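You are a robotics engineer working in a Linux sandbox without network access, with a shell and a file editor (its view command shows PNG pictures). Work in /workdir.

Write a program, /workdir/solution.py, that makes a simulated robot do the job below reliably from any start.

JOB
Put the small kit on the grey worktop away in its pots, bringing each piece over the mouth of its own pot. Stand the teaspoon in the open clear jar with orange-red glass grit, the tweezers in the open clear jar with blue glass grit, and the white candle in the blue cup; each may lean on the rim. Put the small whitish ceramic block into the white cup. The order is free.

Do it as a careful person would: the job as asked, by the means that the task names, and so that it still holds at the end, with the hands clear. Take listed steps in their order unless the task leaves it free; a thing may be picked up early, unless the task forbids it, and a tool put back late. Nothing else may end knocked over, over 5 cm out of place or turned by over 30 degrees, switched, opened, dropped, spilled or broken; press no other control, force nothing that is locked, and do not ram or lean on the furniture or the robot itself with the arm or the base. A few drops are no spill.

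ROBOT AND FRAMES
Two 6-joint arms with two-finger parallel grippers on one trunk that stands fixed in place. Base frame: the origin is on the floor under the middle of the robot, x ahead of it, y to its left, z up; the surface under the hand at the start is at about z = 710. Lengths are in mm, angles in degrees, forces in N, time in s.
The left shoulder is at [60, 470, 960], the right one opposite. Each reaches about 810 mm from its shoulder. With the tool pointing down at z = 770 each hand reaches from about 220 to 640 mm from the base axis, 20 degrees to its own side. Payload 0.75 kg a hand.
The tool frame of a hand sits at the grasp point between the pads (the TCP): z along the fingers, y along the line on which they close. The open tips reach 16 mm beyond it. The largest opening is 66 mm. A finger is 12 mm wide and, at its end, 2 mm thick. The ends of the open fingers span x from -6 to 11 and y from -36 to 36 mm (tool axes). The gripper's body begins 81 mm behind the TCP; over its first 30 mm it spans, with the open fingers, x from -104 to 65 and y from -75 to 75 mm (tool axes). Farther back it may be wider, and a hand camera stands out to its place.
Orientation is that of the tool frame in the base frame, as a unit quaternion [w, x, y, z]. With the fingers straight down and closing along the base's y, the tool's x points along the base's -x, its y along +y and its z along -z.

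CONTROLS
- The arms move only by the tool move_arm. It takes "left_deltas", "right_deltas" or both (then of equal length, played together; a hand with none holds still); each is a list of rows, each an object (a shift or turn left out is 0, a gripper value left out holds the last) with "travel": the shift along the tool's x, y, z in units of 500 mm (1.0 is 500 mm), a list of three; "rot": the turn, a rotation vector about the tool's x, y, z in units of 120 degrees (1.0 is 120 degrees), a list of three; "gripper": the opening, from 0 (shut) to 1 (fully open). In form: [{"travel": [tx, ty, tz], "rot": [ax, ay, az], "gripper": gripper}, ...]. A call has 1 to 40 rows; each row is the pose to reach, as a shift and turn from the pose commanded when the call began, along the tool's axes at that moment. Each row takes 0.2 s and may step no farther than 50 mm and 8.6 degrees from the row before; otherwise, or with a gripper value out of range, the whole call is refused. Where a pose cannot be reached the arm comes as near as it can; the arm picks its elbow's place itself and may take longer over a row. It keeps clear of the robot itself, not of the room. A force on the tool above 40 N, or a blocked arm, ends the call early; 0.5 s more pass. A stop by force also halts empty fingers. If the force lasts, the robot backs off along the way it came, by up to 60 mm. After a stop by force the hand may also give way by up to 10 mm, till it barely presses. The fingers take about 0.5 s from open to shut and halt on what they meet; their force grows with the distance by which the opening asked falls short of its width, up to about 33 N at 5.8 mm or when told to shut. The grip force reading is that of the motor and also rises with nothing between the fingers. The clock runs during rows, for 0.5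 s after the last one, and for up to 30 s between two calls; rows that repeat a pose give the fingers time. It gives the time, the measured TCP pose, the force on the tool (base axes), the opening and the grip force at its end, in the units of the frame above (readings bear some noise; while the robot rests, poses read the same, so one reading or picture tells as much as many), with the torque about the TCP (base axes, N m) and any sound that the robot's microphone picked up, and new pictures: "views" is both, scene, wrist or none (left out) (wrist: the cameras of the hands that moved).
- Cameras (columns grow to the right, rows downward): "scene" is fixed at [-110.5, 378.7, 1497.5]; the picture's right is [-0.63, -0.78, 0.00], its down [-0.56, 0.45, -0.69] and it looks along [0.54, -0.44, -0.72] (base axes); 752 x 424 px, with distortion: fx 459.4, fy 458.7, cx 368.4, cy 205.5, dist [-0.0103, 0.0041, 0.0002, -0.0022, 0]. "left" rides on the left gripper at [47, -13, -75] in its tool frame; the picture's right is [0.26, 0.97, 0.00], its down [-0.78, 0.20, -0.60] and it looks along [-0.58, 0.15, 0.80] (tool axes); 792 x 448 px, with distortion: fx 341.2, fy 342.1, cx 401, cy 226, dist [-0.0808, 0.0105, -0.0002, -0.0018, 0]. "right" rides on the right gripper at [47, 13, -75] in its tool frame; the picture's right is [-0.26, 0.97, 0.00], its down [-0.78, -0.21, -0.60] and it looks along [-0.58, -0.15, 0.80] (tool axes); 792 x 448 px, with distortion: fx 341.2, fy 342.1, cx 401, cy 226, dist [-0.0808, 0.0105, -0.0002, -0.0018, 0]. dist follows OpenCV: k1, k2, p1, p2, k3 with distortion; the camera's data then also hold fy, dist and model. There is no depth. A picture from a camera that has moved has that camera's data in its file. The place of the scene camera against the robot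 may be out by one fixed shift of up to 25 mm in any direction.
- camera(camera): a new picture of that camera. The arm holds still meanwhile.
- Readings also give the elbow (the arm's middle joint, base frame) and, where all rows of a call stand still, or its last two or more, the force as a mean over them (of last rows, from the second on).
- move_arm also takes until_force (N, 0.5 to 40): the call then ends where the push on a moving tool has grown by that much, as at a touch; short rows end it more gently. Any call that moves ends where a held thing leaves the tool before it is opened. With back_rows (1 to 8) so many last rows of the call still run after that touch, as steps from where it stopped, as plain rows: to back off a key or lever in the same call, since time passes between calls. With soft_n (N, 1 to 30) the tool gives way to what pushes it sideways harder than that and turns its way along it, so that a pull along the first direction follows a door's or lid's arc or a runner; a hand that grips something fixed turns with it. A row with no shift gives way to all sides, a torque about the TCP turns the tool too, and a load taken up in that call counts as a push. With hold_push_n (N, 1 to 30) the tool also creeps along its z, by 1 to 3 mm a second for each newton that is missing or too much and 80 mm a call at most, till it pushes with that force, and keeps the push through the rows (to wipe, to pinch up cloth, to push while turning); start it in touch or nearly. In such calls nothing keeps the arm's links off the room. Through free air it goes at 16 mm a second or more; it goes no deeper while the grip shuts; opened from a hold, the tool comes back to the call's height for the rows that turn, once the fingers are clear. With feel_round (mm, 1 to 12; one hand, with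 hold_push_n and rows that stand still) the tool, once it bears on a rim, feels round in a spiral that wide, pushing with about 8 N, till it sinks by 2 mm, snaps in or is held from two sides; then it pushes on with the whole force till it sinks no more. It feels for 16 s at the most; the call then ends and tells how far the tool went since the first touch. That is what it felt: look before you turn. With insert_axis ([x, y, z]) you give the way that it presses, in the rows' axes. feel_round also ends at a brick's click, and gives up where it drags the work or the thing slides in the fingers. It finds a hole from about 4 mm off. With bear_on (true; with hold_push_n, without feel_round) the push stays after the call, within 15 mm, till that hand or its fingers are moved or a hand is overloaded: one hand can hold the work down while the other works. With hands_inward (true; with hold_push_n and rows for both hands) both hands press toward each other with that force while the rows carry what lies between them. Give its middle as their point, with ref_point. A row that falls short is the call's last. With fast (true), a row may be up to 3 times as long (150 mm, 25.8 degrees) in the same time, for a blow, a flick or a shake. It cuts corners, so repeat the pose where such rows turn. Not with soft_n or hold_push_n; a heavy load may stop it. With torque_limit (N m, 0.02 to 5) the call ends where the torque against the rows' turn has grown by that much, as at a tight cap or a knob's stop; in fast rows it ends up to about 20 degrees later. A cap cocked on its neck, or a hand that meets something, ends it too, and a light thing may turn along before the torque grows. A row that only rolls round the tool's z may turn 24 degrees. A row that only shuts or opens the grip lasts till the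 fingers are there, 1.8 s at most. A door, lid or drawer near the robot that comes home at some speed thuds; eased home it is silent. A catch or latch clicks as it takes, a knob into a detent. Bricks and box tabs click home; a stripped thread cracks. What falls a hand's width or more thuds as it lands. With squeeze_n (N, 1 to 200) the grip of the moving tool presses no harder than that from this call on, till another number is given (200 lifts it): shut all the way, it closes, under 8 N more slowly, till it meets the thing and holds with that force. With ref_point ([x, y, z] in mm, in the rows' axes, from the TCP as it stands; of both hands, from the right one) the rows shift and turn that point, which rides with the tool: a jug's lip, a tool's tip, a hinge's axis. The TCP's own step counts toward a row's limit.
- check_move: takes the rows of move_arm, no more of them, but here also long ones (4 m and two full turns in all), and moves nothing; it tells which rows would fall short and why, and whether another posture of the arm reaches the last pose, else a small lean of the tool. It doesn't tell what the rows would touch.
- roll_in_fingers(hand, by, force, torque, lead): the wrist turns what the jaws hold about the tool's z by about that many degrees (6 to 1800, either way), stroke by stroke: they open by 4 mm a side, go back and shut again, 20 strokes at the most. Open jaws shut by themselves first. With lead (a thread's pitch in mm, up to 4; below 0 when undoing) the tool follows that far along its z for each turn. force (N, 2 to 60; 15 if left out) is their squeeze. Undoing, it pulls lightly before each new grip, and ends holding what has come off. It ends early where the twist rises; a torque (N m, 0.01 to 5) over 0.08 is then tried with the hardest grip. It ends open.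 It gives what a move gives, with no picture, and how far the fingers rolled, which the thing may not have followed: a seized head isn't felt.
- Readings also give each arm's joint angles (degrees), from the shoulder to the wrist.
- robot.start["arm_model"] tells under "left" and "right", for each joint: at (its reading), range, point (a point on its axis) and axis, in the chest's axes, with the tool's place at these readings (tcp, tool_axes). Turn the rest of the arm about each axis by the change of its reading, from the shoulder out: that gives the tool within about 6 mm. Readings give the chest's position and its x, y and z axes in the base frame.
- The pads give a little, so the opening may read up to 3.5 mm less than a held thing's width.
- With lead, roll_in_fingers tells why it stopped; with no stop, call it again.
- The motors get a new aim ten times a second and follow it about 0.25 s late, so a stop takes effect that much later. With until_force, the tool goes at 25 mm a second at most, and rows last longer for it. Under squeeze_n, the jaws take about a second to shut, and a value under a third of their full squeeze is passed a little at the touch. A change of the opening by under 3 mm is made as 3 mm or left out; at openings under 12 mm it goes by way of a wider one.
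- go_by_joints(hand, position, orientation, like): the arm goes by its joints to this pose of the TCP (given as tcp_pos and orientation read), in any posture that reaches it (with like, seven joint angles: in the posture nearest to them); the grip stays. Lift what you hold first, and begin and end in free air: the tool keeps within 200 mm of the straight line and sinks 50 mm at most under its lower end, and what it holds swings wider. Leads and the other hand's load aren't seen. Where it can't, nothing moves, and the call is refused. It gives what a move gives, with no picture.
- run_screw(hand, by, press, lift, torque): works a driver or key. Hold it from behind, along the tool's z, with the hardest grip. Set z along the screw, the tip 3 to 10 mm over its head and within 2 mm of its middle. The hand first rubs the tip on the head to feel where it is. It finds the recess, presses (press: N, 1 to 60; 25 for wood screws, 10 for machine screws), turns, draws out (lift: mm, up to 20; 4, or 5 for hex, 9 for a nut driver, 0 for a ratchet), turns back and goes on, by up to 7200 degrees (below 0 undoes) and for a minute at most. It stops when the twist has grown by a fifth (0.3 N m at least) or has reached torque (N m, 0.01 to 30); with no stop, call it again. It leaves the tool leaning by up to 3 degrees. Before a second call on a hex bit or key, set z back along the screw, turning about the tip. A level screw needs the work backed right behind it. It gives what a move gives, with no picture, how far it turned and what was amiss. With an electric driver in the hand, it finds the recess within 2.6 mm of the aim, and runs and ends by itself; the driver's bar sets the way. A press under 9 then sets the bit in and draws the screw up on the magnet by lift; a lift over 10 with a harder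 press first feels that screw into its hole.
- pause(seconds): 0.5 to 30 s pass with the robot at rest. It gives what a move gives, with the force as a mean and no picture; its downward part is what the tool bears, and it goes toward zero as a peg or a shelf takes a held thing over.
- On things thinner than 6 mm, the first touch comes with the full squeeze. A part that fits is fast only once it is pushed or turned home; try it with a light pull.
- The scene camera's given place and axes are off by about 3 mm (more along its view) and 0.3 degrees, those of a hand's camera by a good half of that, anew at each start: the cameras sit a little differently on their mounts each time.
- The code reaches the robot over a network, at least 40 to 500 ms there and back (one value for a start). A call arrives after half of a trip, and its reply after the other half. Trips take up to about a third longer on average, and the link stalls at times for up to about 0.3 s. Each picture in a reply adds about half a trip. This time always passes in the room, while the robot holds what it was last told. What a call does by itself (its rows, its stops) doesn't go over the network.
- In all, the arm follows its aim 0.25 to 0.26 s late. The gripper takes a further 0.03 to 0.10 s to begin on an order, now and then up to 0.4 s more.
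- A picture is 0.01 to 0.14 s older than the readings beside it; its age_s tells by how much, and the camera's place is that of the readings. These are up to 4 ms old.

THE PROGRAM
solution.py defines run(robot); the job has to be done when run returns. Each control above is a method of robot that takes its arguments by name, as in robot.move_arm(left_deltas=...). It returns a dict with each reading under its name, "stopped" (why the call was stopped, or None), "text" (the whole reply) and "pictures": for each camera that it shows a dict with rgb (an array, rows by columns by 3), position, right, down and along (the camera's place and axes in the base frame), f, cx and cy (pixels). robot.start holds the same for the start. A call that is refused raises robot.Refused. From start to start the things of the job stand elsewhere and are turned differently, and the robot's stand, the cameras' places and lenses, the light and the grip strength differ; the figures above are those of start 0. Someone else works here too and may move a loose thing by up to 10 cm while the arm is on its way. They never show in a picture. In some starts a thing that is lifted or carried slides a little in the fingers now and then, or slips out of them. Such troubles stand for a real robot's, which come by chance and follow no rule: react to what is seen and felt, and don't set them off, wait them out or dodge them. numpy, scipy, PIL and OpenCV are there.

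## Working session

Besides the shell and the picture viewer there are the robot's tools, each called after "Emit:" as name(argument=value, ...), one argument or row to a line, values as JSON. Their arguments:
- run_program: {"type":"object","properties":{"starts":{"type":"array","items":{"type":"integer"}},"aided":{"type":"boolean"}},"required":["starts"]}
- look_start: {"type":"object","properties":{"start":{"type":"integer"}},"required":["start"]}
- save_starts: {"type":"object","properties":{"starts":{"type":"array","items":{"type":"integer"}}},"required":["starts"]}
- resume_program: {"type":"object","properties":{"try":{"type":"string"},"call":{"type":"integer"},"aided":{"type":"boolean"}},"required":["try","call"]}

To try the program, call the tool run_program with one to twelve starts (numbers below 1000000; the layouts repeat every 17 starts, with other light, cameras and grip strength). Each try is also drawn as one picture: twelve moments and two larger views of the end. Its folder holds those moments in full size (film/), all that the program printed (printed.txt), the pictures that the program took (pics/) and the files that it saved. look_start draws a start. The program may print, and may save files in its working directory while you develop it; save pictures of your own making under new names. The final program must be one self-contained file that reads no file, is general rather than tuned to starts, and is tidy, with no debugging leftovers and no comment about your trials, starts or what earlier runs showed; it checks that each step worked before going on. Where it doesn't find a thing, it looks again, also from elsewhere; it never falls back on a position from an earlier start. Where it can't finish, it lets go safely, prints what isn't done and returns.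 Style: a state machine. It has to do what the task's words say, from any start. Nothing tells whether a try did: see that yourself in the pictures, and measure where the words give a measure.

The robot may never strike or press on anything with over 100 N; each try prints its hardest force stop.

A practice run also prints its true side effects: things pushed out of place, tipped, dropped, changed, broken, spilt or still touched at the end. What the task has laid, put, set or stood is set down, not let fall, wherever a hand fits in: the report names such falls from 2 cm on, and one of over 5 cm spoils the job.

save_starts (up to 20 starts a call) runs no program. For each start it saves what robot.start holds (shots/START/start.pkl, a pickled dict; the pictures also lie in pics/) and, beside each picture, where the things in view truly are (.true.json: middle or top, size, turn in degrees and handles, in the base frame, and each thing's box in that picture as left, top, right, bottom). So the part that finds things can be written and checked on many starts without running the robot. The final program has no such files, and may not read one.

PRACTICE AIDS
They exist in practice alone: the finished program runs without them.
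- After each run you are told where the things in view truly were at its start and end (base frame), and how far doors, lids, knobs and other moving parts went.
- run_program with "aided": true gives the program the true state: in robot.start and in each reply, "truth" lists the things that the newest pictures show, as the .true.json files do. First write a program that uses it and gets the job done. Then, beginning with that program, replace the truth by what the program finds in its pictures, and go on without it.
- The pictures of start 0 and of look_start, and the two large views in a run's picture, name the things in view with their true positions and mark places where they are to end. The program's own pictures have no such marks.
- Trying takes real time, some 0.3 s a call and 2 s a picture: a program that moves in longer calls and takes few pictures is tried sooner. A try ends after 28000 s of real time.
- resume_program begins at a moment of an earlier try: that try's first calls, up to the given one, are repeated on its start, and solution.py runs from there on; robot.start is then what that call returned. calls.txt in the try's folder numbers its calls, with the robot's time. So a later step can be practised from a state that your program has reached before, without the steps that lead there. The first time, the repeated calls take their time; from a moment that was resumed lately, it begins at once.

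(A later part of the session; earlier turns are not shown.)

```bash
cd /workdir && cat src/p30_view.py src/dev_log.py build.py tools/ed.py; cat tools/dev.py; ls tools runs /tmp/data
```

```text
# ------------------------------------------------------------------ pictures

class View:
    """A picture from a hand's camera, with the camera's calibrated pose."""

    def __init__(self, arm, picture):
        self.arm, self.reading, self.opening = arm, arm.reading, arm.opening
        self.partner_reading, self.partner_opening = arm.partner.reading, arm.partner.opening
        self.rgb = np.ascontiguousarray(picture["rgb"])
        self.focal = np.array([picture["f"], picture.get("fy", picture["f"])])
        self.centre = np.array([picture["cx"], picture["cy"]])
        self.dist = np.array(picture.get("dist", np.zeros(5)), float)
        pos, rot = arm.pose_at(arm.reading)
        axes = np.array([picture["right"], picture["down"], picture["along"]]).T
        self.tool_pos = (np.array(picture["position"]) + arm.shift - pos) @ rot
        self.tool_rot = rot.T @ Rotation.from_matrix(axes).as_matrix()
        self.pos, self.rot = self.pose_for(arm.zero, arm.mount, arm.shift)
        self.mask_robot()

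    def mask_robot(self):
        """Mark as not free what the hand's own fingers and the other arm cover."""
        self.free = np.ones(self.rgb.shape[:2], np.uint8)
        for part in finger_parts(self.opening):
            self.blot((part - self.tool_pos) @ self.tool_rot - self.arm.mount[3:])
        partner = self.arm.partner
        for part in arm_parts(partner, self.partner_reading + partner.zero, self.partner_opening):
            self.blot((part - self.pos) @ self.rot)

    def blot(self, local):
        local = local[local[:, 2] > 0]
        if len(local):
            hull = cv2.convexHull(np.round(self.pixels(local)).astype(np.int32))
            cv2.fillConvexPoly(self.free, hull, 0)
            cv2.polylines(self.free, [hull], True, 0, 14)

    def pose_for(self, zero, mount, shift):
        """The camera's pose, given the errors of the joints' zeros, its mount and the shoulder."""
        pos, rot = self.arm.pose_at(self.reading + zero)
        return (pos + shift - self.arm.shift + rot @ (self.tool_pos + self.tool_rot @ mount[3:]),
                rot @ self.tool_rot @ turn_matrix(mount[:3]))

    def pixels(self, local):
        """Where points given in the camera's frame fall in the picture."""
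        xy = local[..., :2] / np.maximum(local[..., 2:], 1e-3)
        xy = xy / np.maximum(norm(xy) / 3, 1)[..., None]
        x, y = xy[..., 0], xy[..., 1]
        k1, k2, p1, p2, k3 = self.dist
        r2 = x * x + y * y
        gain = 1 + r2 * (k1 + r2 * (k2 + r2 * k3))
        bent = np.stack([x * gain + 2 * p1 * x * y + p2 * (r2 + 2 * x * x),
                         y * gain + p1 * (r2 + 2 * y * y) + 2 * p2 * x * y], -1)
        return bent * self.focal + self.centre

    def project(self, points):
        return self.pixels((points - self.pos) @ self.rot)

    def normalised(self, pixels):
        """Undistorted image coordinates of pixels, as points one unit before the camera."""
        flat = ((np.asarray(pixels, float) - self.centre) / self.focal).reshape(-1, 1, 2)
        xy = cv2.undistortPoints(flat, np.eye(3), self.dist).reshape(-1, 2)
        return np.c_[xy, np.ones(len(xy))]


# ------------------------------------------------------------------ self-calibration

def feature_tracks(views):
    """Features that show in three or more views, as lists of (view index, image coordinates)."""
    sift, matcher = cv2.SIFT_create(1500, contrastThreshold=0.02), cv2.BFMatcher()
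    spots, descriptors = [], []
    for view in views:
        keys, found = sift.detectAndCompute(cv2.cvtColor(view.rgb, cv2.COLOR_RGB2GRAY), view.free)
        spots.append(view.normalised([np.subtract(k.pt, 0.25) for k in keys]) if keys else [])
        descriptors.append(found)
    parent = {}

    def root(node):
        while parent.setdefault(node, node) != node:
            node = parent[node]
        return node

    for i, j in itertools.combinations(range(len(views)), 2):
        if min(len(spots[i]), len(spots[j])) < 12:
            continue
        pairs = np.array([(a.queryIdx, a.trainIdx)
                          for a, b in matcher.knnMatch(descriptors[i], descriptors[j], k=2)
                          if a.distance < 0.72 * b.distance], int).reshape(-1, 2)
        rays_i = unit(spots[i][pairs[:, 0]] @ views[i].rot.T)
        rays_j = unit(spots[j][pairs[:, 1]] @ views[j].rot.T)
        depths = np.arange(120.0, 900.0, 20.0)[:, None, None]
        miss = norm(unit(views[i].pos + depths * rays_i - views[j].pos) - rays_j)
        pairs = pairs[miss.min(0) < 0.2]
        if len(pairs) < 10:
            continue
        _, agree = cv2.findEssentialMat(spots[i][pairs[:, 0], :2], spots[j][pairs[:, 1], :2], np.eye(3),
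                                        cv2.RANSAC, 0.999, 1.0 / views[i].focal[0])
        if agree is not None and agree.sum() >= 10:
            for a, b in pairs[agree.ravel() > 0]:
                parent[root((i, a))] = root((j, b))
    groups = {}
    for node in list(parent):
        groups.setdefault(root(node), []).append(node)
    return [[(i, spots[i][k]) for i, k in group] for group in groups.values()
            if len({i for i, _ in group}) == len(group) >= 3]


def calibrate(arms, views):
    """Bundle adjustment for the joints' zero errors and the cameras' mounts.

    Sets them in the arms, corrects the views' poses and returns the well-seen feature points.
    """
    tracks = feature_tracks(views)
    if len(tracks) < 40:
        raise Trouble("too few features to calibrate the arms")
    seen_in = np.array([i for track in tracks for i, _ in track])
    point_of = np.array([k for k, track in enumerate(tracks) for _ in track])
    spots = np.array([spot for track in tracks for _, spot in track])
    of_arm = [0.6, 0.6, 0.6, 2.5, 2.5, 2.5] + [0.2, 0.2, 0.2, 1.5, 1.5, 4.0] + [6.0, 6.0, 2.0]
    of_view = [0.1, 0.1, 0.1, 0.5, 0.5, 0.5]
    spread = np.array(of_arm * len(arms) + of_view * len(views))
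    own = np.array([np.r_[15 * arms.index(view.arm) + np.arange(15), 15 * len(arms) + 6 * i + np.arange(6)]
                    for i, view in enumerate(views)])

    def poses(values):
        both = [view.pose_for(v[:6], v[6:12] + v[15:], v[12:15]) for view, v in zip(views, values)]
        return np.array([b[0] for b in both]), np.array([b[1] for b in both])

    def errors(pose, points):
        local = np.einsum("ni,nij->nj", points[point_of] - pose[0][seen_in], pose[1][seen_in])
        return (local[:, :2] / np.maximum(local[:, 2:], 20) - spots[:, :2]) * views[0].focal[0]

    def summed(index, terms, size):
        total = np.zeros((size,) + terms.shape[1:])
        np.add.at(total, index, terms)
        return total

    params = np.zeros(len(spread))
    pos, rot = poses(params[own])
    rays = unit(np.einsum("nij,nj->ni", rot[seen_in], spots))
    points = summed(point_of, pos[seen_in] + 400 * rays, len(tracks)) / np.bincount(point_of)[:, None]
    for step in range(30):
        pose = poses(params[own])
        error = errors(pose, points)
        weight = 1 / (1 + norm(error) ** 2 / max(0.7, 40 * 0.75 ** step) ** 2) / 0.5 ** 2
        by_own = np.stack([errors(poses(params[own] + d), points) - error for d in 1e-3 * np.eye(21)], 2) * 1e3
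        by_point = np.stack([errors(pose, points + d) - error for d in 1e-2 * np.eye(3)], 2) * 1e2
        by_param = np.zeros((len(error), 2, len(params)))
        np.put_along_axis(by_param, own[seen_in][:, None, :].repeat(2, 1), by_own, 2)
        weighted = by_param * weight[:, None, None]
        point_t = np.swapaxes(by_point, 1, 2) * weight[:, None, None]
        point_inverse = np.linalg.inv(summed(point_of, point_t @ by_point, len(tracks)) + 1e-4 * np.eye(3))
        point_pull = summed(point_of, point_t @ error[:, :, None], len(tracks))
        link = summed(point_of, point_t @ by_param, len(tracks))
        flat_link = link.reshape(-1, len(params)).T
        normal = (weighted.reshape(-1, len(params)).T @ by_param.reshape(-1, len(params))
                  - flat_link @ (point_inverse @ link).reshape(-1, len(params)) + np.diag(spread ** -2))
        pull = (weighted.reshape(-1, len(params)).T @ error.ravel() + params / spread ** 2
                - flat_link @ (point_inverse @ point_pull).ravel())
        change = -np.linalg.solve(normal, pull)
        params += change
        points -= np.clip(point_inverse @ (point_pull + link @ change[:, None]), -60, 60)[:, :, 0]

    pose = poses(params[own])
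    good = norm(errors(pose, points)) < 1.5
    for k, arm in enumerate(arms):
        if sum(good[seen_in == i].sum() >= 10 for i, view in enumerate(views) if view.arm is arm) < 5:
            raise Trouble(f"too few good views to calibrate the {arm.name} arm")
    for k, arm in enumerate(arms):
        arm.set_errors(params[15 * k:15 * k + 15])
    for view, pos, rot in zip(views, *pose):
        view.pos, view.rot = pos, rot
        view.mask_robot()
    return points[np.bincount(point_of, good) >= 3]




# ------------------------------------------------------------------ development logger
import pickle as _pickle, traceback as _tb, time as _time
DEVLOG = []
NOTES = []
def note(*a):
    NOTES.append(f"[{len(DEVLOG)-1}] " + " ".join(np.array2string(x, precision=1, suppress_small=True) if isinstance(x, np.ndarray) else (f"{x:.2f}" if isinstance(x, float) else str(x)) for x in a))
def _pack(r):
    r = dict(r)
    r.pop("text", None) if not r.get("stopped") else None
    r["pictures"] = {c: dict(p, rgb=cv2.imencode(".png", p["rgb"])[1]) for c, p in r.get("pictures", {}).items()}
    return r
def true_state(robot, piece):
    key = {"candle": "spare candle", "block": "tall kiln post"}.get(piece.name, piece.name)
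    for t in robot.last.get("truth") or []:
        if t["name"] == key:
            return f"TRUE {t.get('centre')} yaw {t.get('yaw')} tilt {t.get('tilt')} z {t.get('foot_top_z')}"
    return ""
class _Spy:
    def __init__(self, robot):
        self._r = robot; self.start = robot.start; self.Refused = robot.Refused; self.last = robot.start
        DEVLOG.append(("start", {}, _pack(robot.start)))
    def __getattr__(self, name):
        def call(**k):
            try:
                r = getattr(self._r, name)(**k)
            except self._r.Refused as e:
                note("REFUSED", name, str(e)[:200]); raise
            DEVLOG.append((name, k, _pack(r))); self.last = r
            if r.get("stopped"): note("STOPPED", name, r["stopped"])
            return r
        return call
_run = run
EXTRA = {}
def run(robot):
    try:
        _run(_Spy(robot))
    except Exception:
        note(_tb.format_exc()); print("EXC", _tb.format_exc()[-200:])
    finally:
        _pickle.dump(DEVLOG, open("log.pkl", "wb"))
        _pickle.dump(EXTRA, open("extra.pkl", "wb"))
        open("notes.txt", "w").write("\n".join(NOTES) + "\n")
#!/usr/bin/env python3
"""build.py final | dev | <experiment file>"""
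import sys,glob,re
mode=sys.argv[1]
parts=sorted(glob.glob('/workdir/src/p*.py'))
s=''.join(open(p).read() for p in parts)
if mode=='final':
    s=''.join(l for l in s.splitlines(True) if '#dev' not in l)
else:
    if mode!='dev': s+='\n\n'+open(mode).read()
    s+=open('/workdir/src/dev_log.py').read()
open('/workdir/solution.py','w').write(s.rstrip()+'\n')
def sub(f,a,b,n=1):
    f='/workdir/src/'+f; s=open(f).read(); assert s.count(a)>=1,(f,a); assert n==0 or s.count(a)==1,('many',f,a); open(f,'w').write(s.replace(a,b))
import sys,glob,pickle,json,types,numpy as np,cv2
np.set_printoptions(suppress=True,linewidth=200,precision=1)
S=types.ModuleType('S'); sys.modules['S']=S
S.note=lambda *a:None; S.EXTRA={}
exec(compile(''.join(open(p).read() for p in sorted(glob.glob('/workdir/src/p*.py'))),'sol','exec'),S.__dict__)
def unpack(r):
    r=dict(r); r['pictures']={c:dict(p,rgb=cv2.imdecode(p['rgb'],1)) for c,p in r.get('pictures',{}).items()}; return r
def load(run): return [(n,k,unpack(r)) for n,k,r in pickle.load(open(f'/workdir/runs/{run}/log.pkl','rb'))]
class Rob: pass
def views(log,ncal=22,cache=None):
    rob=Rob(); rob.start=log[0][2]; arms=[S.Arm(rob,h) for h in('left','right')]; arms[0].partner,arms[1].partner=arms[1],arms[0]
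    def gen():
        for i,(n,k,r) in enumerate(log):
            for a in arms:
                if a.name+'_joint angles' in r: a.read(r)
            for a in arms:
                if a.name in r['pictures']:
                    v=S.View(a,r['pictures'][a.name]); v.i=i; v.truth=r.get('truth'); v.reply=r; yield v
    return arms,gen()
def survey(run,ncal=22):
    log=load(run); arms,g=views(log); V=[v for _,v in zip(range(ncal),g)]
    pts=S.calibrate(arms,V); return log,arms,V,pts,g
def truth_of(s):
    T={}
    for c in ['scene','left','right']:
        for t in json.load(open(f'/workdir/shots/{s%17}/pics/000_{c}.true.json'))['things']: T[(t['name'],tuple(t.get('centre',t.get('top'))))]=t
    return name_truth(T.values())
def name_truth(L):
    o={}
    for t in L:
        n=t['name']; c=np.array(t.get('centre',t.get('top')))
        k={'teaspoon':'teaspoon','tweezers':'tweezers','spare candle':'candle','tall kiln post':'block','jar use orange':'jar with orange-red grit','jar use blue':'jar with blue grit','cup':'blue cup'}.get(n)
        if k: o[k]=dict(t,c=c)
    for t in L:
        if t['name']=='mixing cup':
            c=np.array(t['centre'])
            if 'blue cup' in o: o['blue cup' if np.linalg.norm(o['blue cup']['c'][:2]-c[:2])<20 else 'white cup']=dict(t,c=c)
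            else: o['blue cup' if c[1]>100 else 'white cup']=dict(t,c=c)
    return o
def mosaic(ims,n,path='/workdir/view/a.png',f=1.0):
    ims=[cv2.resize(i,None,fx=f,fy=f,interpolation=cv2.INTER_AREA if f<1 else cv2.INTER_CUBIC) if f!=1 else i for i in ims]
    ims=[np.dstack([i]*3) if i.ndim==2 else i for i in ims]
    H=max(i.shape[0] for i in ims);W=max(i.shape[1] for i in ims)
    ims=[np.pad(i,((0,H-i.shape[0]),(0,W-i.shape[1]),(0,0))) for i in ims]
    while len(ims)%n: ims.append(np.zeros_like(ims[0]))
    cv2.imwrite(path,np.vstack([np.hstack(ims[i:i+n]) for i in range(0,len(ims),n)])[...,::-1])
def poly(im,v,P,col=(0,255,0),closed=True): cv2.polylines(im,[(v.project(np.array(P,float))*16).round().astype(np.int32)],closed,col,1,cv2.LINE_AA,4)
def overlay(v,T):
    im=v.rgb.copy(); im[v.free==0]=im[v.free==0]//2+np.array([40,0,0],np.uint8)
    for k,t in T.items():
        b=np.r_[t['c'][:2],710.]
        if ((b-v.pos)@v.rot)[2]<60: continue
        if 'cup' in k: poly(im,v,S.ring(b+[0,0,56],37))
        elif 'jar' in k: poly(im,v,S.ring(b+[0,0,114],29)); poly(im,v,S.ring(b,33))
        elif k=='block': poly(im,v,b+[0,0,50]+S.heading(t['yaw']+45+np.arange(4)*90.)*18.4)
        else:
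            d=S.heading(t['yaw']+(90 if k=='candle' else 0))*max(t['size'])/2; poly(im,v,[t['c']-d,t['c']+d],closed=False)
    return im
import os
def cal(run,n=34):
    """log, arms, survey views, rest generator, with cached calibration"""
    log=load(run); arms,g=views(log); V=[v for _,v in zip(range(n),g)]
    f=f'/workdir/runs/{run}/cal.pkl'
    if os.path.exists(f):
        z,P,pts=pickle.load(open(f,'rb'))
        for a,e in zip(arms,z): a.set_errors(e)
        for v,(p,r) in zip(V,P): v.pos,v.rot=p,r; v.mask_robot()
    else:
        pts=S.calibrate(arms,V); pickle.dump(([np.r_[a.zero,a.mount,a.shift] for a in arms],[(v.pos,v.rot) for v in V],pts),open(f,'wb'))
    return log,arms,V,pts,g
def start_of(run): return int(run.split('start')[1])
R8=['008_start%d'%s for s in (2,9,11,14,15,16,24)]
def replay(run):
    """log, arms and all views of a full run, with that run's own calibration"""
    log=load(run); X=pickle.load(open(f'/workdir/runs/{run}/extra.pkl','rb')); arms,g=views(log)
    for a,e in zip(arms,X['cal'][0]): a.set_errors(e)
    V={v.i:v for v in g if v.i>0}
    pieces,pots=S.make_things(); b=S.Bench(arms,pots+pieces[::-1]); b.shelf_x,b.edge_x=X['cal'][1:]
    return log,arms,V,b,{t.name:t for t in b.things}
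def draw(v,solids,im=None,col=(0,255,0)):
    im=v.rgb.copy() if im is None else im
    for s in solids: cv2.polylines(im,[cv2.convexHull((v.project(s)*16).round().astype(np.int32))],True,col,1,cv2.LINE_AA,4)
    return im
def data(run):
    sx,ex,out=pickle.load(open(f'/tmp/data/{run}.pkl','rb')); pieces,pots=S.make_things(); b=S.Bench([],pots+pieces[::-1]); b.shelf_x,b.edge_x=sx,ex
    for o in out:
        vs=[]
        for d in o['views']: v=S.View.__new__(S.View); vars(v).update(d); vs.append(v)
        o['views']=vs
    return b,{t.name:t for t in b.things},out
def dataruns(): return sorted(f[:-4] for f in os.listdir('/tmp/data'))
/tmp/data:
008_start11.pkl
008_start14.pkl
008_start15.pkl
008_start16.pkl
008_start2.pkl
008_start24.pkl
008_start9.pkl
009_start0.pkl
009_start1.pkl
010_start0.pkl
010_start1.pkl
011_start3.pkl
011_start4.pkl
011_start5.pkl

runs:
002_start0
003_start0
003_start1
003_start3
004_start7
005_start0
006_start0
007_start0
008_start11
008_start14
008_start15
008_start16
008_start2
008_start24
008_start9
009_start0
009_start1
010_start0
010_start1
011_start3
011_start4
011_start5

tools:
bamodel.py
blockview.py
caltest.py
common.py
cropview.py
dev.py
ed.py
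findtest.py
fric.py
holdtest.py
kin.py
layout.py
mkdata.py
movetest.py
plantest.py
posetest.py
sfm.py
summ.py
truepose.py
```

```bash
cd /workdir && cat tools/holdtest.py tools/findtest.py tools/plantest.py; grep -h "touch\|shut" runs/011_start4/notes.txt | head -40
```

```text
import sys; sys.path.insert(0,'/workdir/tools')
from dev import *
import re
KEY={"candle": "spare candle", "block": "tall kiln post"}
def cases(run):
    """(kind, index, piece, arm, grip, before, after, pos, rot, truth, bench) for each hold/check look"""
    log,arms,V,b,T=replay(run); A={a.name:a for a in arms}
    for l in open(f'/workdir/runs/{run}/notes.txt'):
        m=re.match(r'\[(\d+)\] (\w+) (.*)',l)
        if not m: continue
        i,k,rest=int(m[1]),m[2],m[3]
        if k=='find':
            n=re.match(r'(.*?) (\d) \[(.*?)\] \[(.*?)\]',rest); t=T[n[1]]
            if float(n[4].split()[1+3*int(n[2])])>10*t.CONTRAST and not (t.pos is not None and isinstance(t,S.Pot) and i>98 and False): vars(t).update(t.forms[int(n[2])]); t.put(np.array(n[3].split(),float))
        if k=='plan':
            n=re.match(r'(\w+) (\w+) \[(.*?)\]',rest); p,a,g=T[n[1]],A[n[2]],np.array(n[3].split(),float)
        if k=='STATE' and rest.startswith('CARRY'): before=V[max(j for j in V if j<=i)]
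        if k in('hold','check'):
            j=max(j for j in V if j<=i); r=log[j][2]
            if k=='hold':
                for x in arms: x.read(r)
            t=[t for t in r.get('truth') or [] if t['name']==KEY.get(p.name,p.name)]
            yield types.SimpleNamespace(kind=k,i=j,piece=p,arm=a,grip=g,before=before,after=V[j],pos=a.pos.copy(),rot=a.rot.copy(),truth=t[0] if t else None,bench=b,run=run)
def show(sheet,solids=(),cue='pale'):
    im=np.clip(np.exp(sheet.colour)-8,0,255).astype(np.uint8); im[~sheet.valid]=im[~sheet.valid]//3+np.array([50,0,0],np.uint8)
    c=np.dstack([(sheet.cues[cue]*255).astype(np.uint8)]*3); c[~sheet.valid]=(70,0,0)
    o=[]
    for x in (im,c):
        x=cv2.resize(x,None,fx=2,fy=2)
        for col,ss in solids:
            for s in ss: cv2.polylines(x,[cv2.convexHull(((sheet.cells(s)[:,::-1]*2+.5)*16).round().astype(np.int32))],True,col,1,cv2.LINE_AA,4)
        o.append(np.rot90(x[90:-90,90:-60]))
    return np.hstack(o)
if __name__=='__main__':
    ims=[]
    for spec in sys.argv[1:]:
        run,idx=spec.split(':'); idx=list(map(int,idx.split(',')))
        for c in cases(run):
            if c.i not in idx or c.kind!='hold': continue
            h=S.hold_for(c.piece,c.grip); mid=c.pos+c.rot@h.points().mean(0)
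            sh=S.change_sheet(c.before,c.after,mid,S.unit(c.rot[:,1]*[1,1,0]))
            im=show(sh,[((0,255,0),(c.piece.profile or c.piece.shape).solids(c.pos+c.rot@h.pos,c.rot@h.rot))]).copy(); cv2.putText(im,f'{run[4:]} {c.i}',(5,15),0,.5,(255,255,0)); ims.append(im)
    mosaic(ims,3)
import sys,time; sys.path.insert(0,'/workdir/tools')
from dev import *
for run in (sys.argv[1:] or R8):
    log,arms,V,pts,g=cal(run); T=truth_of(start_of(run)); pieces,pots=S.make_things(); things=pots+[pieces[k] for k in (3,2,0,1)]; b=S.Bench(arms,things)
    S.find_furniture(b,pts,V[22:]); sx=T['candle']['c'][0]+297
    t0=time.time(); sh=[S.worktop_sheet(b,v) for v in V[22:]]; print(run,'shelf err %.0f edge err %.0f'%(b.shelf_x-sx,b.edge_x-sx+375))
    N=[]; S.note=lambda *a:N.append(a)
    for t in things:
        ok=S.find(b,sh,t); tr=T[t.name]; p=N[-1][3]
        ey=S.wrap(p[2]-tr['yaw']-(90 if t.name=='candle' else 0),t.shape.turn) if t.shape.turn else 0
        print(f'  {t.name[-12:]:12} {ok} form {N[-1][2]} err {p[:2]-tr["c"][:2]} {ey:5.1f}',N[-1][4])
    import copy
    for t in things[3:]:
        c=copy.copy(t); S.find(b,sh,c); print('    ghost',t.name,N[-1][3],N[-1][4])
import sys; sys.path.insert(0,'/workdir/tools')
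from dev import *
import time
def setup(s):
    rob=Rob(); rob.start=pickle.load(open(f'/workdir/shots/{s}/start.pkl','rb')); J=S.Job(rob); b=J.bench
    for a in J.arms: a.q=a.home; a.pos,a.rot=a.pose_at(a.q)
    T=truth_of(s)
    for t in b.things:
        if t.name in T: t.put(np.r_[T[t.name]['c'][:2],T[t.name]['yaw']+(90 if t.name=='candle' else 0)])
        else: t.pos=np.array({12:[530,200,710.],13:[498,106,710.]}[s])
    b.shelf_x=T['candle']['c'][0]+297; b.edge_x=b.shelf_x-375
    return J
def go(b,a,q):
    r=S.route(b,a,q); a.q=q; a.pos,a.rot=a.pose_at(q); return len(r)
if __name__=='__main__':
  for s in map(int,sys.argv[1:]):
    J=setup(s); b=J.bench; out=[]; t0=time.time()
    for _ in range(9):
        if J.choose().name!='APPROACH': break
        p,pl=J.piece,J.picking; a=pl.arm; o=p.name[:4]+f" {a.name[0]}{pl.grip[:6].astype(int)} {pl.merit:.0f}"
        try:
            go(b,a.partner,a.partner.home); a.opening=pl.grip[5]; R=[go(b,a,pl.postures[0])]; a.hold=S.hold_for(p,pl.grip); p.pos=None; a.opening=10
            if pl.shifting:
                la,m,y=S.plan_lay(b,a,p,pl.grip); R+=[go(b,a,la.postures[0])]; p.put(np.r_[m[:2],y]); p.shifted+=1; a.hold=None; o+=f" SHIFT->{m[:2].astype(int)} {y:.0f}"
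            else:
                pc=S.plan_place(b,a,a.hold); W=S.plan_watch(b,pc,p); o+=f" w{len(W)}"
                R+=[go(b,a.partner,W[0]),go(b,a,pc.postures[0])]; a.hold=None; p.pot.content=p; a.opening=p.gape; R+=[go(b,a,a.home),go(b,a.partner,a.partner.home)]
            o+=' '+''.join(map(str,R))
        except (S.Trouble,IndexError) as t: o+=f' !!{t}'; out.append(o); break
        out.append(' '.join(o.split()))
    print(s,' | '.join(out),'LEFT' if any(p.pot.content is None for p in J.pieces) else '',round(time.time()-t0,1))
[107] touch 1.00 [-0.3  0.3 -0.6] [ 5.2 -1.5 10. ]
[108] touch 2.70 [-0.2  0.3 -0.7] [ 5.  -2.3 12.9]
[109] touch 4.40 [ 0.1  0.  -0.7] [-16.7  10.6  14. ]
[111] shut 16.10 [ 0.7 -0.5 -0.8] [-11.5   6.5   6.8]
[146] touch 1.00 [2.2 1.4 0.5] [ -7.5 -18.3   9.2]
[147] touch 2.70 [2.1 1.4 0.4] [2.9 1.4 6.9]
[150] touch 1.00 [-0.   1.4  1.2] [-2.2 -4.2  6.5]
[151] touch 2.70 [0.5 1.3 1.2] [-0.9 -1.4 13.8]
[153] shut 7.10 [-0.4  1.2 -0.7] [3.2 6.6 6.5]
[169] touch 1.00 [0.2 2.3 0.6] [5.7 9.7 8.9]
[170] touch 2.70 [0.3 2.3 0.6] [3.5 4.2 9.6]
[172] shut 8.40 [2.6 1.4 0.4] [5.  7.  4.4]
[224] shut 25.10 [-0.2  1.1  1.2] [ 0.8  1.3 -2.3]
[356] touch 1.00 [ 0.2 -0.7  0.2] [-11.9   6.   22.2]
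[357] touch 2.70 [ 0.1 -0.7  0.1] [-12.2   7.8  24.9]
[403] touch 1.00 [ 0.6  0.2 -0.6] [-7.7  5.8 11.8]
[404] touch 2.70 [ 0.6  0.1 -0.7] [-12.6   7.5  19.3]
[405] touch 4.40 [ 0.7 -0.  -0.7] [-13.7   9.1  23.6]
[407] shut 16.40 [ 1.1 -0.4 -0.6] [-7.9  4.8  8.4]
[424] touch 1.00 [ 0.2 -0.3 -1.4] [-9.   3.6 10.3]
[425] touch 2.70 [ 0.8 -0.2 -1.4] [-0.2  1.3 10.6]
[426] touch 4.40 [ 0.9 -0.2 -1.5] [-0.5  0.5 18.8]
[427] touch 6.10 [ 1.9 -0.1 -1.5] [-15.   10.2  33.7]
[429] shut 16.40 [-0.2 -0.7 -1.7] [-14.8   3.7  14.3]
```

```bash
cd /workdir && export OMP_NUM_THREADS=1; time python3 tools/findtest.py 2>&1 | tail -70
```

```text
008_start11 shelf err 8 edge err 3
  nge-red grit True form 0 err [ 2.5 -2. ]   0.0 [-2.3  9.1  8.2]
  th blue grit False form 0 err [ -35.7 -107. ]   0.0 [ 0.4 -0.   0. ]
  blue cup     True form 0 err [ 4. -1.]   0.0 [-2.   8.7  6.7]
  white cup    True form 0 err [ 2.8 -2.5]   0.0 [-1.3  9.4  5.7]
  candle       True form 0 err [ 5.1 -1.3]  -0.1 [0.6 9.4 5.4]
  block        True form 0 err [ 0.6 -1.2]   0.7 [ 2.4  9.3  5.2 -0.1  5.7  5.6]
  tweezers     True form 0 err [ 5.  -3.2]  -1.3 [0.9 8.7 5.2]
  teaspoon     True form 0 err [ 3.9 -0. ]  -0.1 [0.4 8.2 7.4]
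    ghost white cup [ 500.  -152.1    0. ] [ 0.1 -0.   0. ]
    ghost candle [ 621.2 -668.4  370.5] [0.  1.4 0. ]
    ghost block [485.1  98.6  17.6] [-0.6  4.2  7.  -0.2  3.3  4.8]
    ghost tweezers [339.4 330.3 177.9] [ 0.1 -2.8  0. ]
    ghost teaspoon [ 657.2 -621.6  456.5] [0.  7.7 0.4]
008_start14 shelf err 4 edge err 6
  nge-red grit False form 0 err [ 119.8 -598.8]   0.0 [-0.   1.5  0. ]
  th blue grit False form 0 err [ 183.8 -787.8]   0.0 [-0.   1.5  0. ]
  blue cup     True form 0 err [2.8 5.7]   0.0 [-2.3  8.7  7.4]
  white cup    True form 0 err [8.7 2.8]   0.0 [-1.8  8.6  6.4]
  candle       True form 0 err [3.1 2.1]   0.6 [0.6 9.5 4.8]
  block        True form 0 err [6.3 2.8]   0.1 [ 1.9  9.3  4.9 -0.2  6.1  5.1]
  tweezers     True form 0 err [4.8 4.1]  -0.4 [0.2 7.7 7.2]
  teaspoon     True form 0 err [6.  4.9]   1.3 [0.2 8.5 5.6]
    ghost white cup [ 609.6 -674.3    0. ] [-0.   4.4  0. ]
    ghost candle [ 603.3 -657.9  384.6] [-0.   4.7  0. ]
    ghost block [469.7 -61.9   8.5] [-0.6  3.8  7.  -1.3  1.8  6.6]
    ghost tweezers [299.1 333.5 180. ] [ 0.2 -0.1  0. ]
    ghost teaspoon [ 578.7 -638.7  227.1] [-0.2  5.4  0.7]
008_start15 shelf err 2 edge err -1
  nge-red grit False form 0 err [ 135.6 -593.7]   0.0 [0.  2.1 0. ]
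  th blue grit True form 0 err [-2.7  3.6]   0.0 [-2.1  7.3  5.2]
  blue cup     True form 0 err [-3.5  5.7]   0.0 [-2.3  9.2  7.6]
  white cup    True form 0 err [0.8 3.2]   0.0 [-1.2  8.9  5. ]
  candle       True form 0 err [-2.7  4. ]   0.5 [0.5 9.4 3.9]
  block        True form 0 err [0.5 3.1]  -1.7 [ 1.5  9.2  3.  -0.3  4.2  2.6]
  tweezers     True form 0 err [-3.4  2.7]   0.7 [0.4 8.  3.6]
  teaspoon     True form 0 err [-2.4  2.2]   0.5 [0.4 8.7 6.2]
    ghost white cup [609.3 666.9   0. ] [-0.1  0.   0.1]
    ghost candle [ 557.  -664.4  360. ] [0.1 0.  0. ]
    ghost block [447.  -71.4  62.3] [-0.8  4.3  6.5 -1.   2.5  6. ]
    ghost tweezers [268.8 325.6  -2.7] [0.  7.5 0.9]
    ghost teaspoon [ 583.3 -621.9   58.6] [-0.3  5.2  1. ]
008_start16 shelf err 3 edge err -3
  nge-red grit False form 0 err [ 163.2 -738.2]   0.0 [-0.  -2.9  0. ]
  th blue grit False form 0 err [ 159.2 -901.2]   0.0 [-0.  -2.9  0. ]
  blue cup     True form 0 err [-3.9  0. ]   0.0 [-1.3  9.2  5.9]
  white cup    True form 0 err [-4.5 -1. ]   0.0 [-2.7  8.   7.2]
  candle       True form 0 err [-1.8 -0.3]  -0.1 [0.7 9.6 3.6]
  block        True form 0 err [-5.2 -0.8]   2.1 [ 3.4  9.1  8.8 -0.4  5.2  9. ]
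  tweezers     True form 0 err [-3.9 -0.7]   0.4 [0.6 8.5 5.8]
  teaspoon     True form 0 err [-2.7 -0.7]   0.7 [-0.   8.1  6.5]
    ghost white cup [ 600.1 -673.     0. ] [-0.1  1.8  0.1]
    ghost candle [ 589.5 -656.8  401.6] [-0.1  0.2  0.1]
    ghost block [ 581.2 -609.7  189.1] [0.3 4.4 1.8 0.2 4.9 1.6]
    ghost tweezers [294.1 382.  178.3] [ 0.2 -0.   0. ]
    ghost teaspoon [304.5 381.  177.7] [0.  2.3 0. ]
008_start24 shelf err -2 edge err -0
  nge-red grit False form 0 err [-269.6 -615.8]   0.0 [0. 0. 0.]
  th blue grit True form 0 err [-1.8  3.3]   0.0 [-2.5  8.2  7.9]
  blue cup     True form 0 err [-4.8  5.2]   0.0 [-1.5  9.4  6.9]
  white cup    True form 0 err [0.6 1.2]   0.0 [-2.5  7.7  6.7]
  candle       True form 0 err [-3.7  1.7]   0.8 [0.7 9.4 4.2]
  block        True form 0 err [-1.4  2.5]  -0.4 [ 2.3  8.6  5.2 -0.1  3.9  2.4]
  tweezers     True form 0 err [-4.4  1. ]   1.3 [0.6 8.7 5.6]
  teaspoon     True form 0 err [-2.4  2.7]  -0.0 [0.2 8.2 4.7]
    ghost white cup [ 179.9 -528.1    0. ] [-0.8 -0.1  0.8]
    ghost candle [ 175.2 -568.8  224.7] [-0.3  4.3  0.9]
    ghost block [ 252.3 -285.2    8.7] [-0.1  4.5  2.  -0.1  4.7  2.6]
    ghost tweezers [242.  282.4 180.1] [ 0.2 -0.   0. ]
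    ghost teaspoon [ 175.4 -568.1  403.2] [-0.1  5.7  1. ]
real	4m16.038s
user	4m9.089s
sys	0m14.487s
```

```bash
cd /workdir && grep -n "def match" -A22 /tmp/src_bak2/p45_sight.py; grep -n "def search" -A22 /tmp/src_bak2/p45_sight.py;  grep -n "def refine" -A12 /tmp/src_bak2/p45_sight.py; cat tools/mkdata.py tools/posetest.py
```

```text
99:def match(sheets, shape, pos, rot, count=None):
100-    """How well the shape fits at each of these poses; `count` thins out its sample points."""
101-    total = np.zeros(len(pos))
102-    points = sum(len(inner) for _, inner, _ in shape.samples)
103-    stride = 1 if count is None else points // count | 1
104-    for cue, inner, outer in shape.samples:
105-        for local, weight in ((inner[::stride], 1.0), (outer[::stride], -1.0 if cue == "light" else -0.5)):
106-            world = carried(local, pos, rot).astype(np.float32)
107-            for sheet in sheets:
108-                total += weight * sheet.sample(cue, world).sum(1)
109-    return total * stride / points
110-
111-
112-def judge(sheets, shape, pos, rot):
113-    """By how much the shape stands out from its surroundings (0 to 1), and how many times it is seen."""
114-    solids, cues = shape.solids(pos, rot), sorted({cue for cue, _ in shape.parts if cue})
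115-    points = carried(np.concatenate([inner for _, inner, _ in shape.samples]), pos, rot)
116-    sums = np.zeros((len(cues), 4))
117-    for sheet in sheets:
118-        around = ~sheet.silhouette(solids, 3) & sheet.valid
119-        for k, cue in enumerate(cues):
120-            own = [solid for solid, part in zip(solids, shape.parts) if part[0] == cue]
121-            inside = sheet.cues[cue][sheet.silhouette(own) & sheet.valid]
162:def search(sheets, shape):
163-    """The best place of the shape anywhere in the sheets."""
164-    spots = sheets[0].points[::2, ::2].reshape(-1, 3)
165-    cue, inner, _ = shape.samples[-1]
166-    middle = (spots + inner.mean(0) * UP).astype(np.float32)
167-    votes = sum(sheet.sample(cue, middle.reshape(-1, 1, 3))[:, 0] for sheet in sheets)
168-    spots = spots[np.argsort(-votes)[:min(1500, (votes > -0.3).sum() + 1)]]
169-    yaws = np.arange(0, max(shape.turn, 1), 6.0)
170-    places = np.c_[np.repeat(spots[:, :2], len(yaws), 0), np.tile(yaws, len(spots))]
171-    scores = match(sheets, shape, np.repeat(spots, len(yaws), 0), np.tile(euler("Z", yaws), (len(spots), 1, 1)), 24)
172-    found = []
173-    for _ in range(3):
174-        best = places[np.argmax(scores)]
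175-        scores[(norm(places[:, :2] - best[:2]) < 25) & (abs(wrap(places[:, 2] - best[2])) < 100)] = -99
176-        found.append(refine(sheets, shape, best, 6))
177-    best = max(found, key=lambda sighting: sighting.score / (sighting.seen + 2))
178-    turned = refine(sheets, shape, best.place + [0, 0, shape.turn / 2], 6)
179-    return max(best, turned, key=lambda sighting: sighting.score)
180-
181-
182-def hide_others(bench, sheets, thing):
183-    solids = [solid for other in bench.things if other is not thing and other.pos is not None
184-              for solid in other.solids()]
153:def refine(sheets, shape, place, span, stay=0.0):
154-    """The best place within `span` mm and degrees; `stay` is the cost of straying that far."""
155-    def score(places):
156-        return match(sheets, shape, *on_worktop(places)) - stay * norm((places - place) / span) ** 2
157-
158-    best = climb(score, place, (span, span, span if shape.turn else 0))
159-    return Sighting(best, score(best[None])[0], *judge(sheets, shape, *on_worktop(best)))
160-
161-
162-def search(sheets, shape):
163-    """The best place of the shape anywhere in the sheets."""
164-    spots = sheets[0].points[::2, ::2].reshape(-1, 3)
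165-    cue, inner, _ = shape.samples[-1]
"""cache sheets of sweeps and approach looks with truth -> /tmp/data/<run>.pkl"""
import sys,re,os; sys.path.insert(0,'/workdir/tools')
from dev import *
os.makedirs('/tmp/data',exist_ok=True)
def truth(vs):
    L={}
    for v in vs:
        for t in v.truth or []:
            if 'stock' in t['name'] or 'lid' in t['name']: continue
            c=t.get('centre',t.get('top')); L[(t['name'],c[1]>0 if t['name']=='mixing cup' else 0)]=t
    T=name_truth(L.values())
    return {k:np.r_[t['c'][:2],t['yaw']+(90 if k=='candle' and abs(t['yaw']+90)<1 else 0),t['c'][2],t.get('tilt',0)] for k,t in T.items()}
def slim(v):
    w=types.SimpleNamespace(**{k:getattr(v,k) for k in('rgb','free','pos','rot','focal','centre','dist','i')}); return w.__dict__
for run in sys.argv[1:]:
    out=[]
    if run.startswith('008'):
        log,arms,V,pts,g=cal(run); b=S.Bench(arms,[]); W=[v for v in V if v.opening<5]; S.find_furniture(b,pts,W)
        T=truth(V) or {k:np.r_[t['c'][:2],t['yaw']+(90 if k=='candle' else 0),t['c'][2],0] for k,t in truth_of(start_of(run)).items()}
        out.append(dict(kind='sweep',i=98,views=[slim(v) for v in W],T=T))
    else:
        log,arms,V,b,_=replay(run); last=0
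        for l in open(f'/workdir/runs/{run}/notes.txt'):
            m=re.match(r'\[(\d+)\] (\w+) (.*)',l)
            if not m: continue
            i,k,rest=int(m[1]),m[2],m[3]
            if k=='STATE' and rest.startswith('SEARCH'): last=i
            if k=='find' and rest.startswith('jar with orange'):
                W=[v for j,v in V.items() if last<j<=i and v.opening<5]
                if len(W)>6 and i<400: out.append(dict(kind='sweep',i=i,views=[slim(v) for v in W],T=truth(W)))
            if k=='plan': name=rest.split()[0]
            if k=='at': out.append(dict(kind='at',i=i,h=float(rest.split()[0]),name=name,views=[slim(V[i])],T=truth([V[i]])))
            if k=='STATE' and rest.startswith('CARRY') or k=='hold':
                j=max(j for j in V if j<=i); out.append(dict(kind='watch',i=j,name=name,views=[slim(V[j])],T=truth([V[j]])))
    pickle.dump((b.shelf_x,b.edge_x,out),open(f'/tmp/data/{run}.pkl','wb')); print(run,len(out))
import sys; sys.path.insert(0,'/workdir/tools')
from dev import *
def collect():
    C=[]
    for run in dataruns():
        b,T,out=data(run); common=None
        for o in out:
            if o['kind']=='watch' or (run=='011_start3' and o['i']>390): continue
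            sh=[S.worktop_sheet(b,v) for v in o['views']]
            for s in sh: s.cues={k:v.astype(np.float16) for k,v in s.cues.items()}; del s.points, s.colour
            if common is None:
                E=[]
                for n,t in T.items():
                    if n in o['T']: t.put(o['T'][n][:3])
                for n,t in T.items():
                    if isinstance(t,S.Pot) and n in o['T'] or n=='block':
                        S.hide_others(b,sh,t); E.append(S.refine(sh,t.shape,o['T'][n][:3],9).place[:2]-o['T'][n][:2])
                common=np.r_[np.median(E,0),0]
            for n in (['teaspoon','tweezers','candle'] if o['kind']=='sweep' else [o['name']]):
                if n in o['T'] and o['T'][n][3]<722 and n!='block':
                    S.hide_others(b,sh,T[n]); import copy
                    C.append((run,o['i'],o['kind'],n,[copy.copy(s) for s in sh],o['T'][n][:3]+common))
    return C
def test(C,shapes,stay=0.12,verbose=False):
    R={}
    rng=np.random.default_rng(0)
    for run,i,kind,n,sh,true in C:
        shape=shapes[n]; ax=S.heading(true[2]); start=true+ax*rng.choice([-4,4])+rng.normal(size=3)
        s=S.refine(sh,shape,start,6 if kind=='sweep' else 9,0 if kind=='sweep' else stay); d=s.place-true
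        e=[d[:2]@ax[:2],ax[0]*d[1]-ax[1]*d[0],d[2],s.contrast,0]
        if kind=='sweep': e[4]=(s.score-S.refine(sh,shape,s.place+[0,0,180],6).score)/s.seen*100
        if s.contrast>.5: R.setdefault((n,kind),[]).append(e)
        if verbose and (abs(e[0])>verbose or kind=='sweep' and e[4]<1): print(run,i,kind,n,np.array(e))
    for k,e in sorted(R.items()):
        e=np.array(e); print(k,len(e),'along mean %.1f sd %.1f max %.1f | side sd %.1f max %.1f | yaw sd %.1f | contrast min %.2f | dir min %.1f med %.1f'%(e[:,0].mean(),e[:,0].std(),abs(e[:,0]).max(),e[:,1].std(),abs(e[:,1]).max(),e[:,2].std(),e[:,3].min(),e[:,4].min(),np.median(e[:,4])))
def get():
    import os
    if not os.path.exists('/tmp/pose.pkl'): pickle.dump([(a,b,c,d,[vars(s) for s in sh],t) for a,b,c,d,sh,t in collect()],open('/tmp/pose.pkl','wb'))
    C=[]
    for a,b,c,d,sh,t in pickle.load(open('/tmp/pose.pkl','rb')):
        L=[]
        for v in sh:
            s=S.Sheet.__new__(S.Sheet); vars(s).update(v); s.cues={k:v['cues'][k].astype(np.float32) for k in ({'candle':['pale'],'teaspoon':['metal'],'tweezers':['metal','black']}[d])}; L.append(s)
        C.append((a,b,c,d,L,t))
    return C
if __name__=='__main__':
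    C=get(); sh=dict(teaspoon=S.SPOON,tweezers=S.TWEEZERS,candle=S.CANDLE)
    for par in map(float,sys.argv[1:]):
        S.PAR=par; print('par',par); test(C,sh)
```

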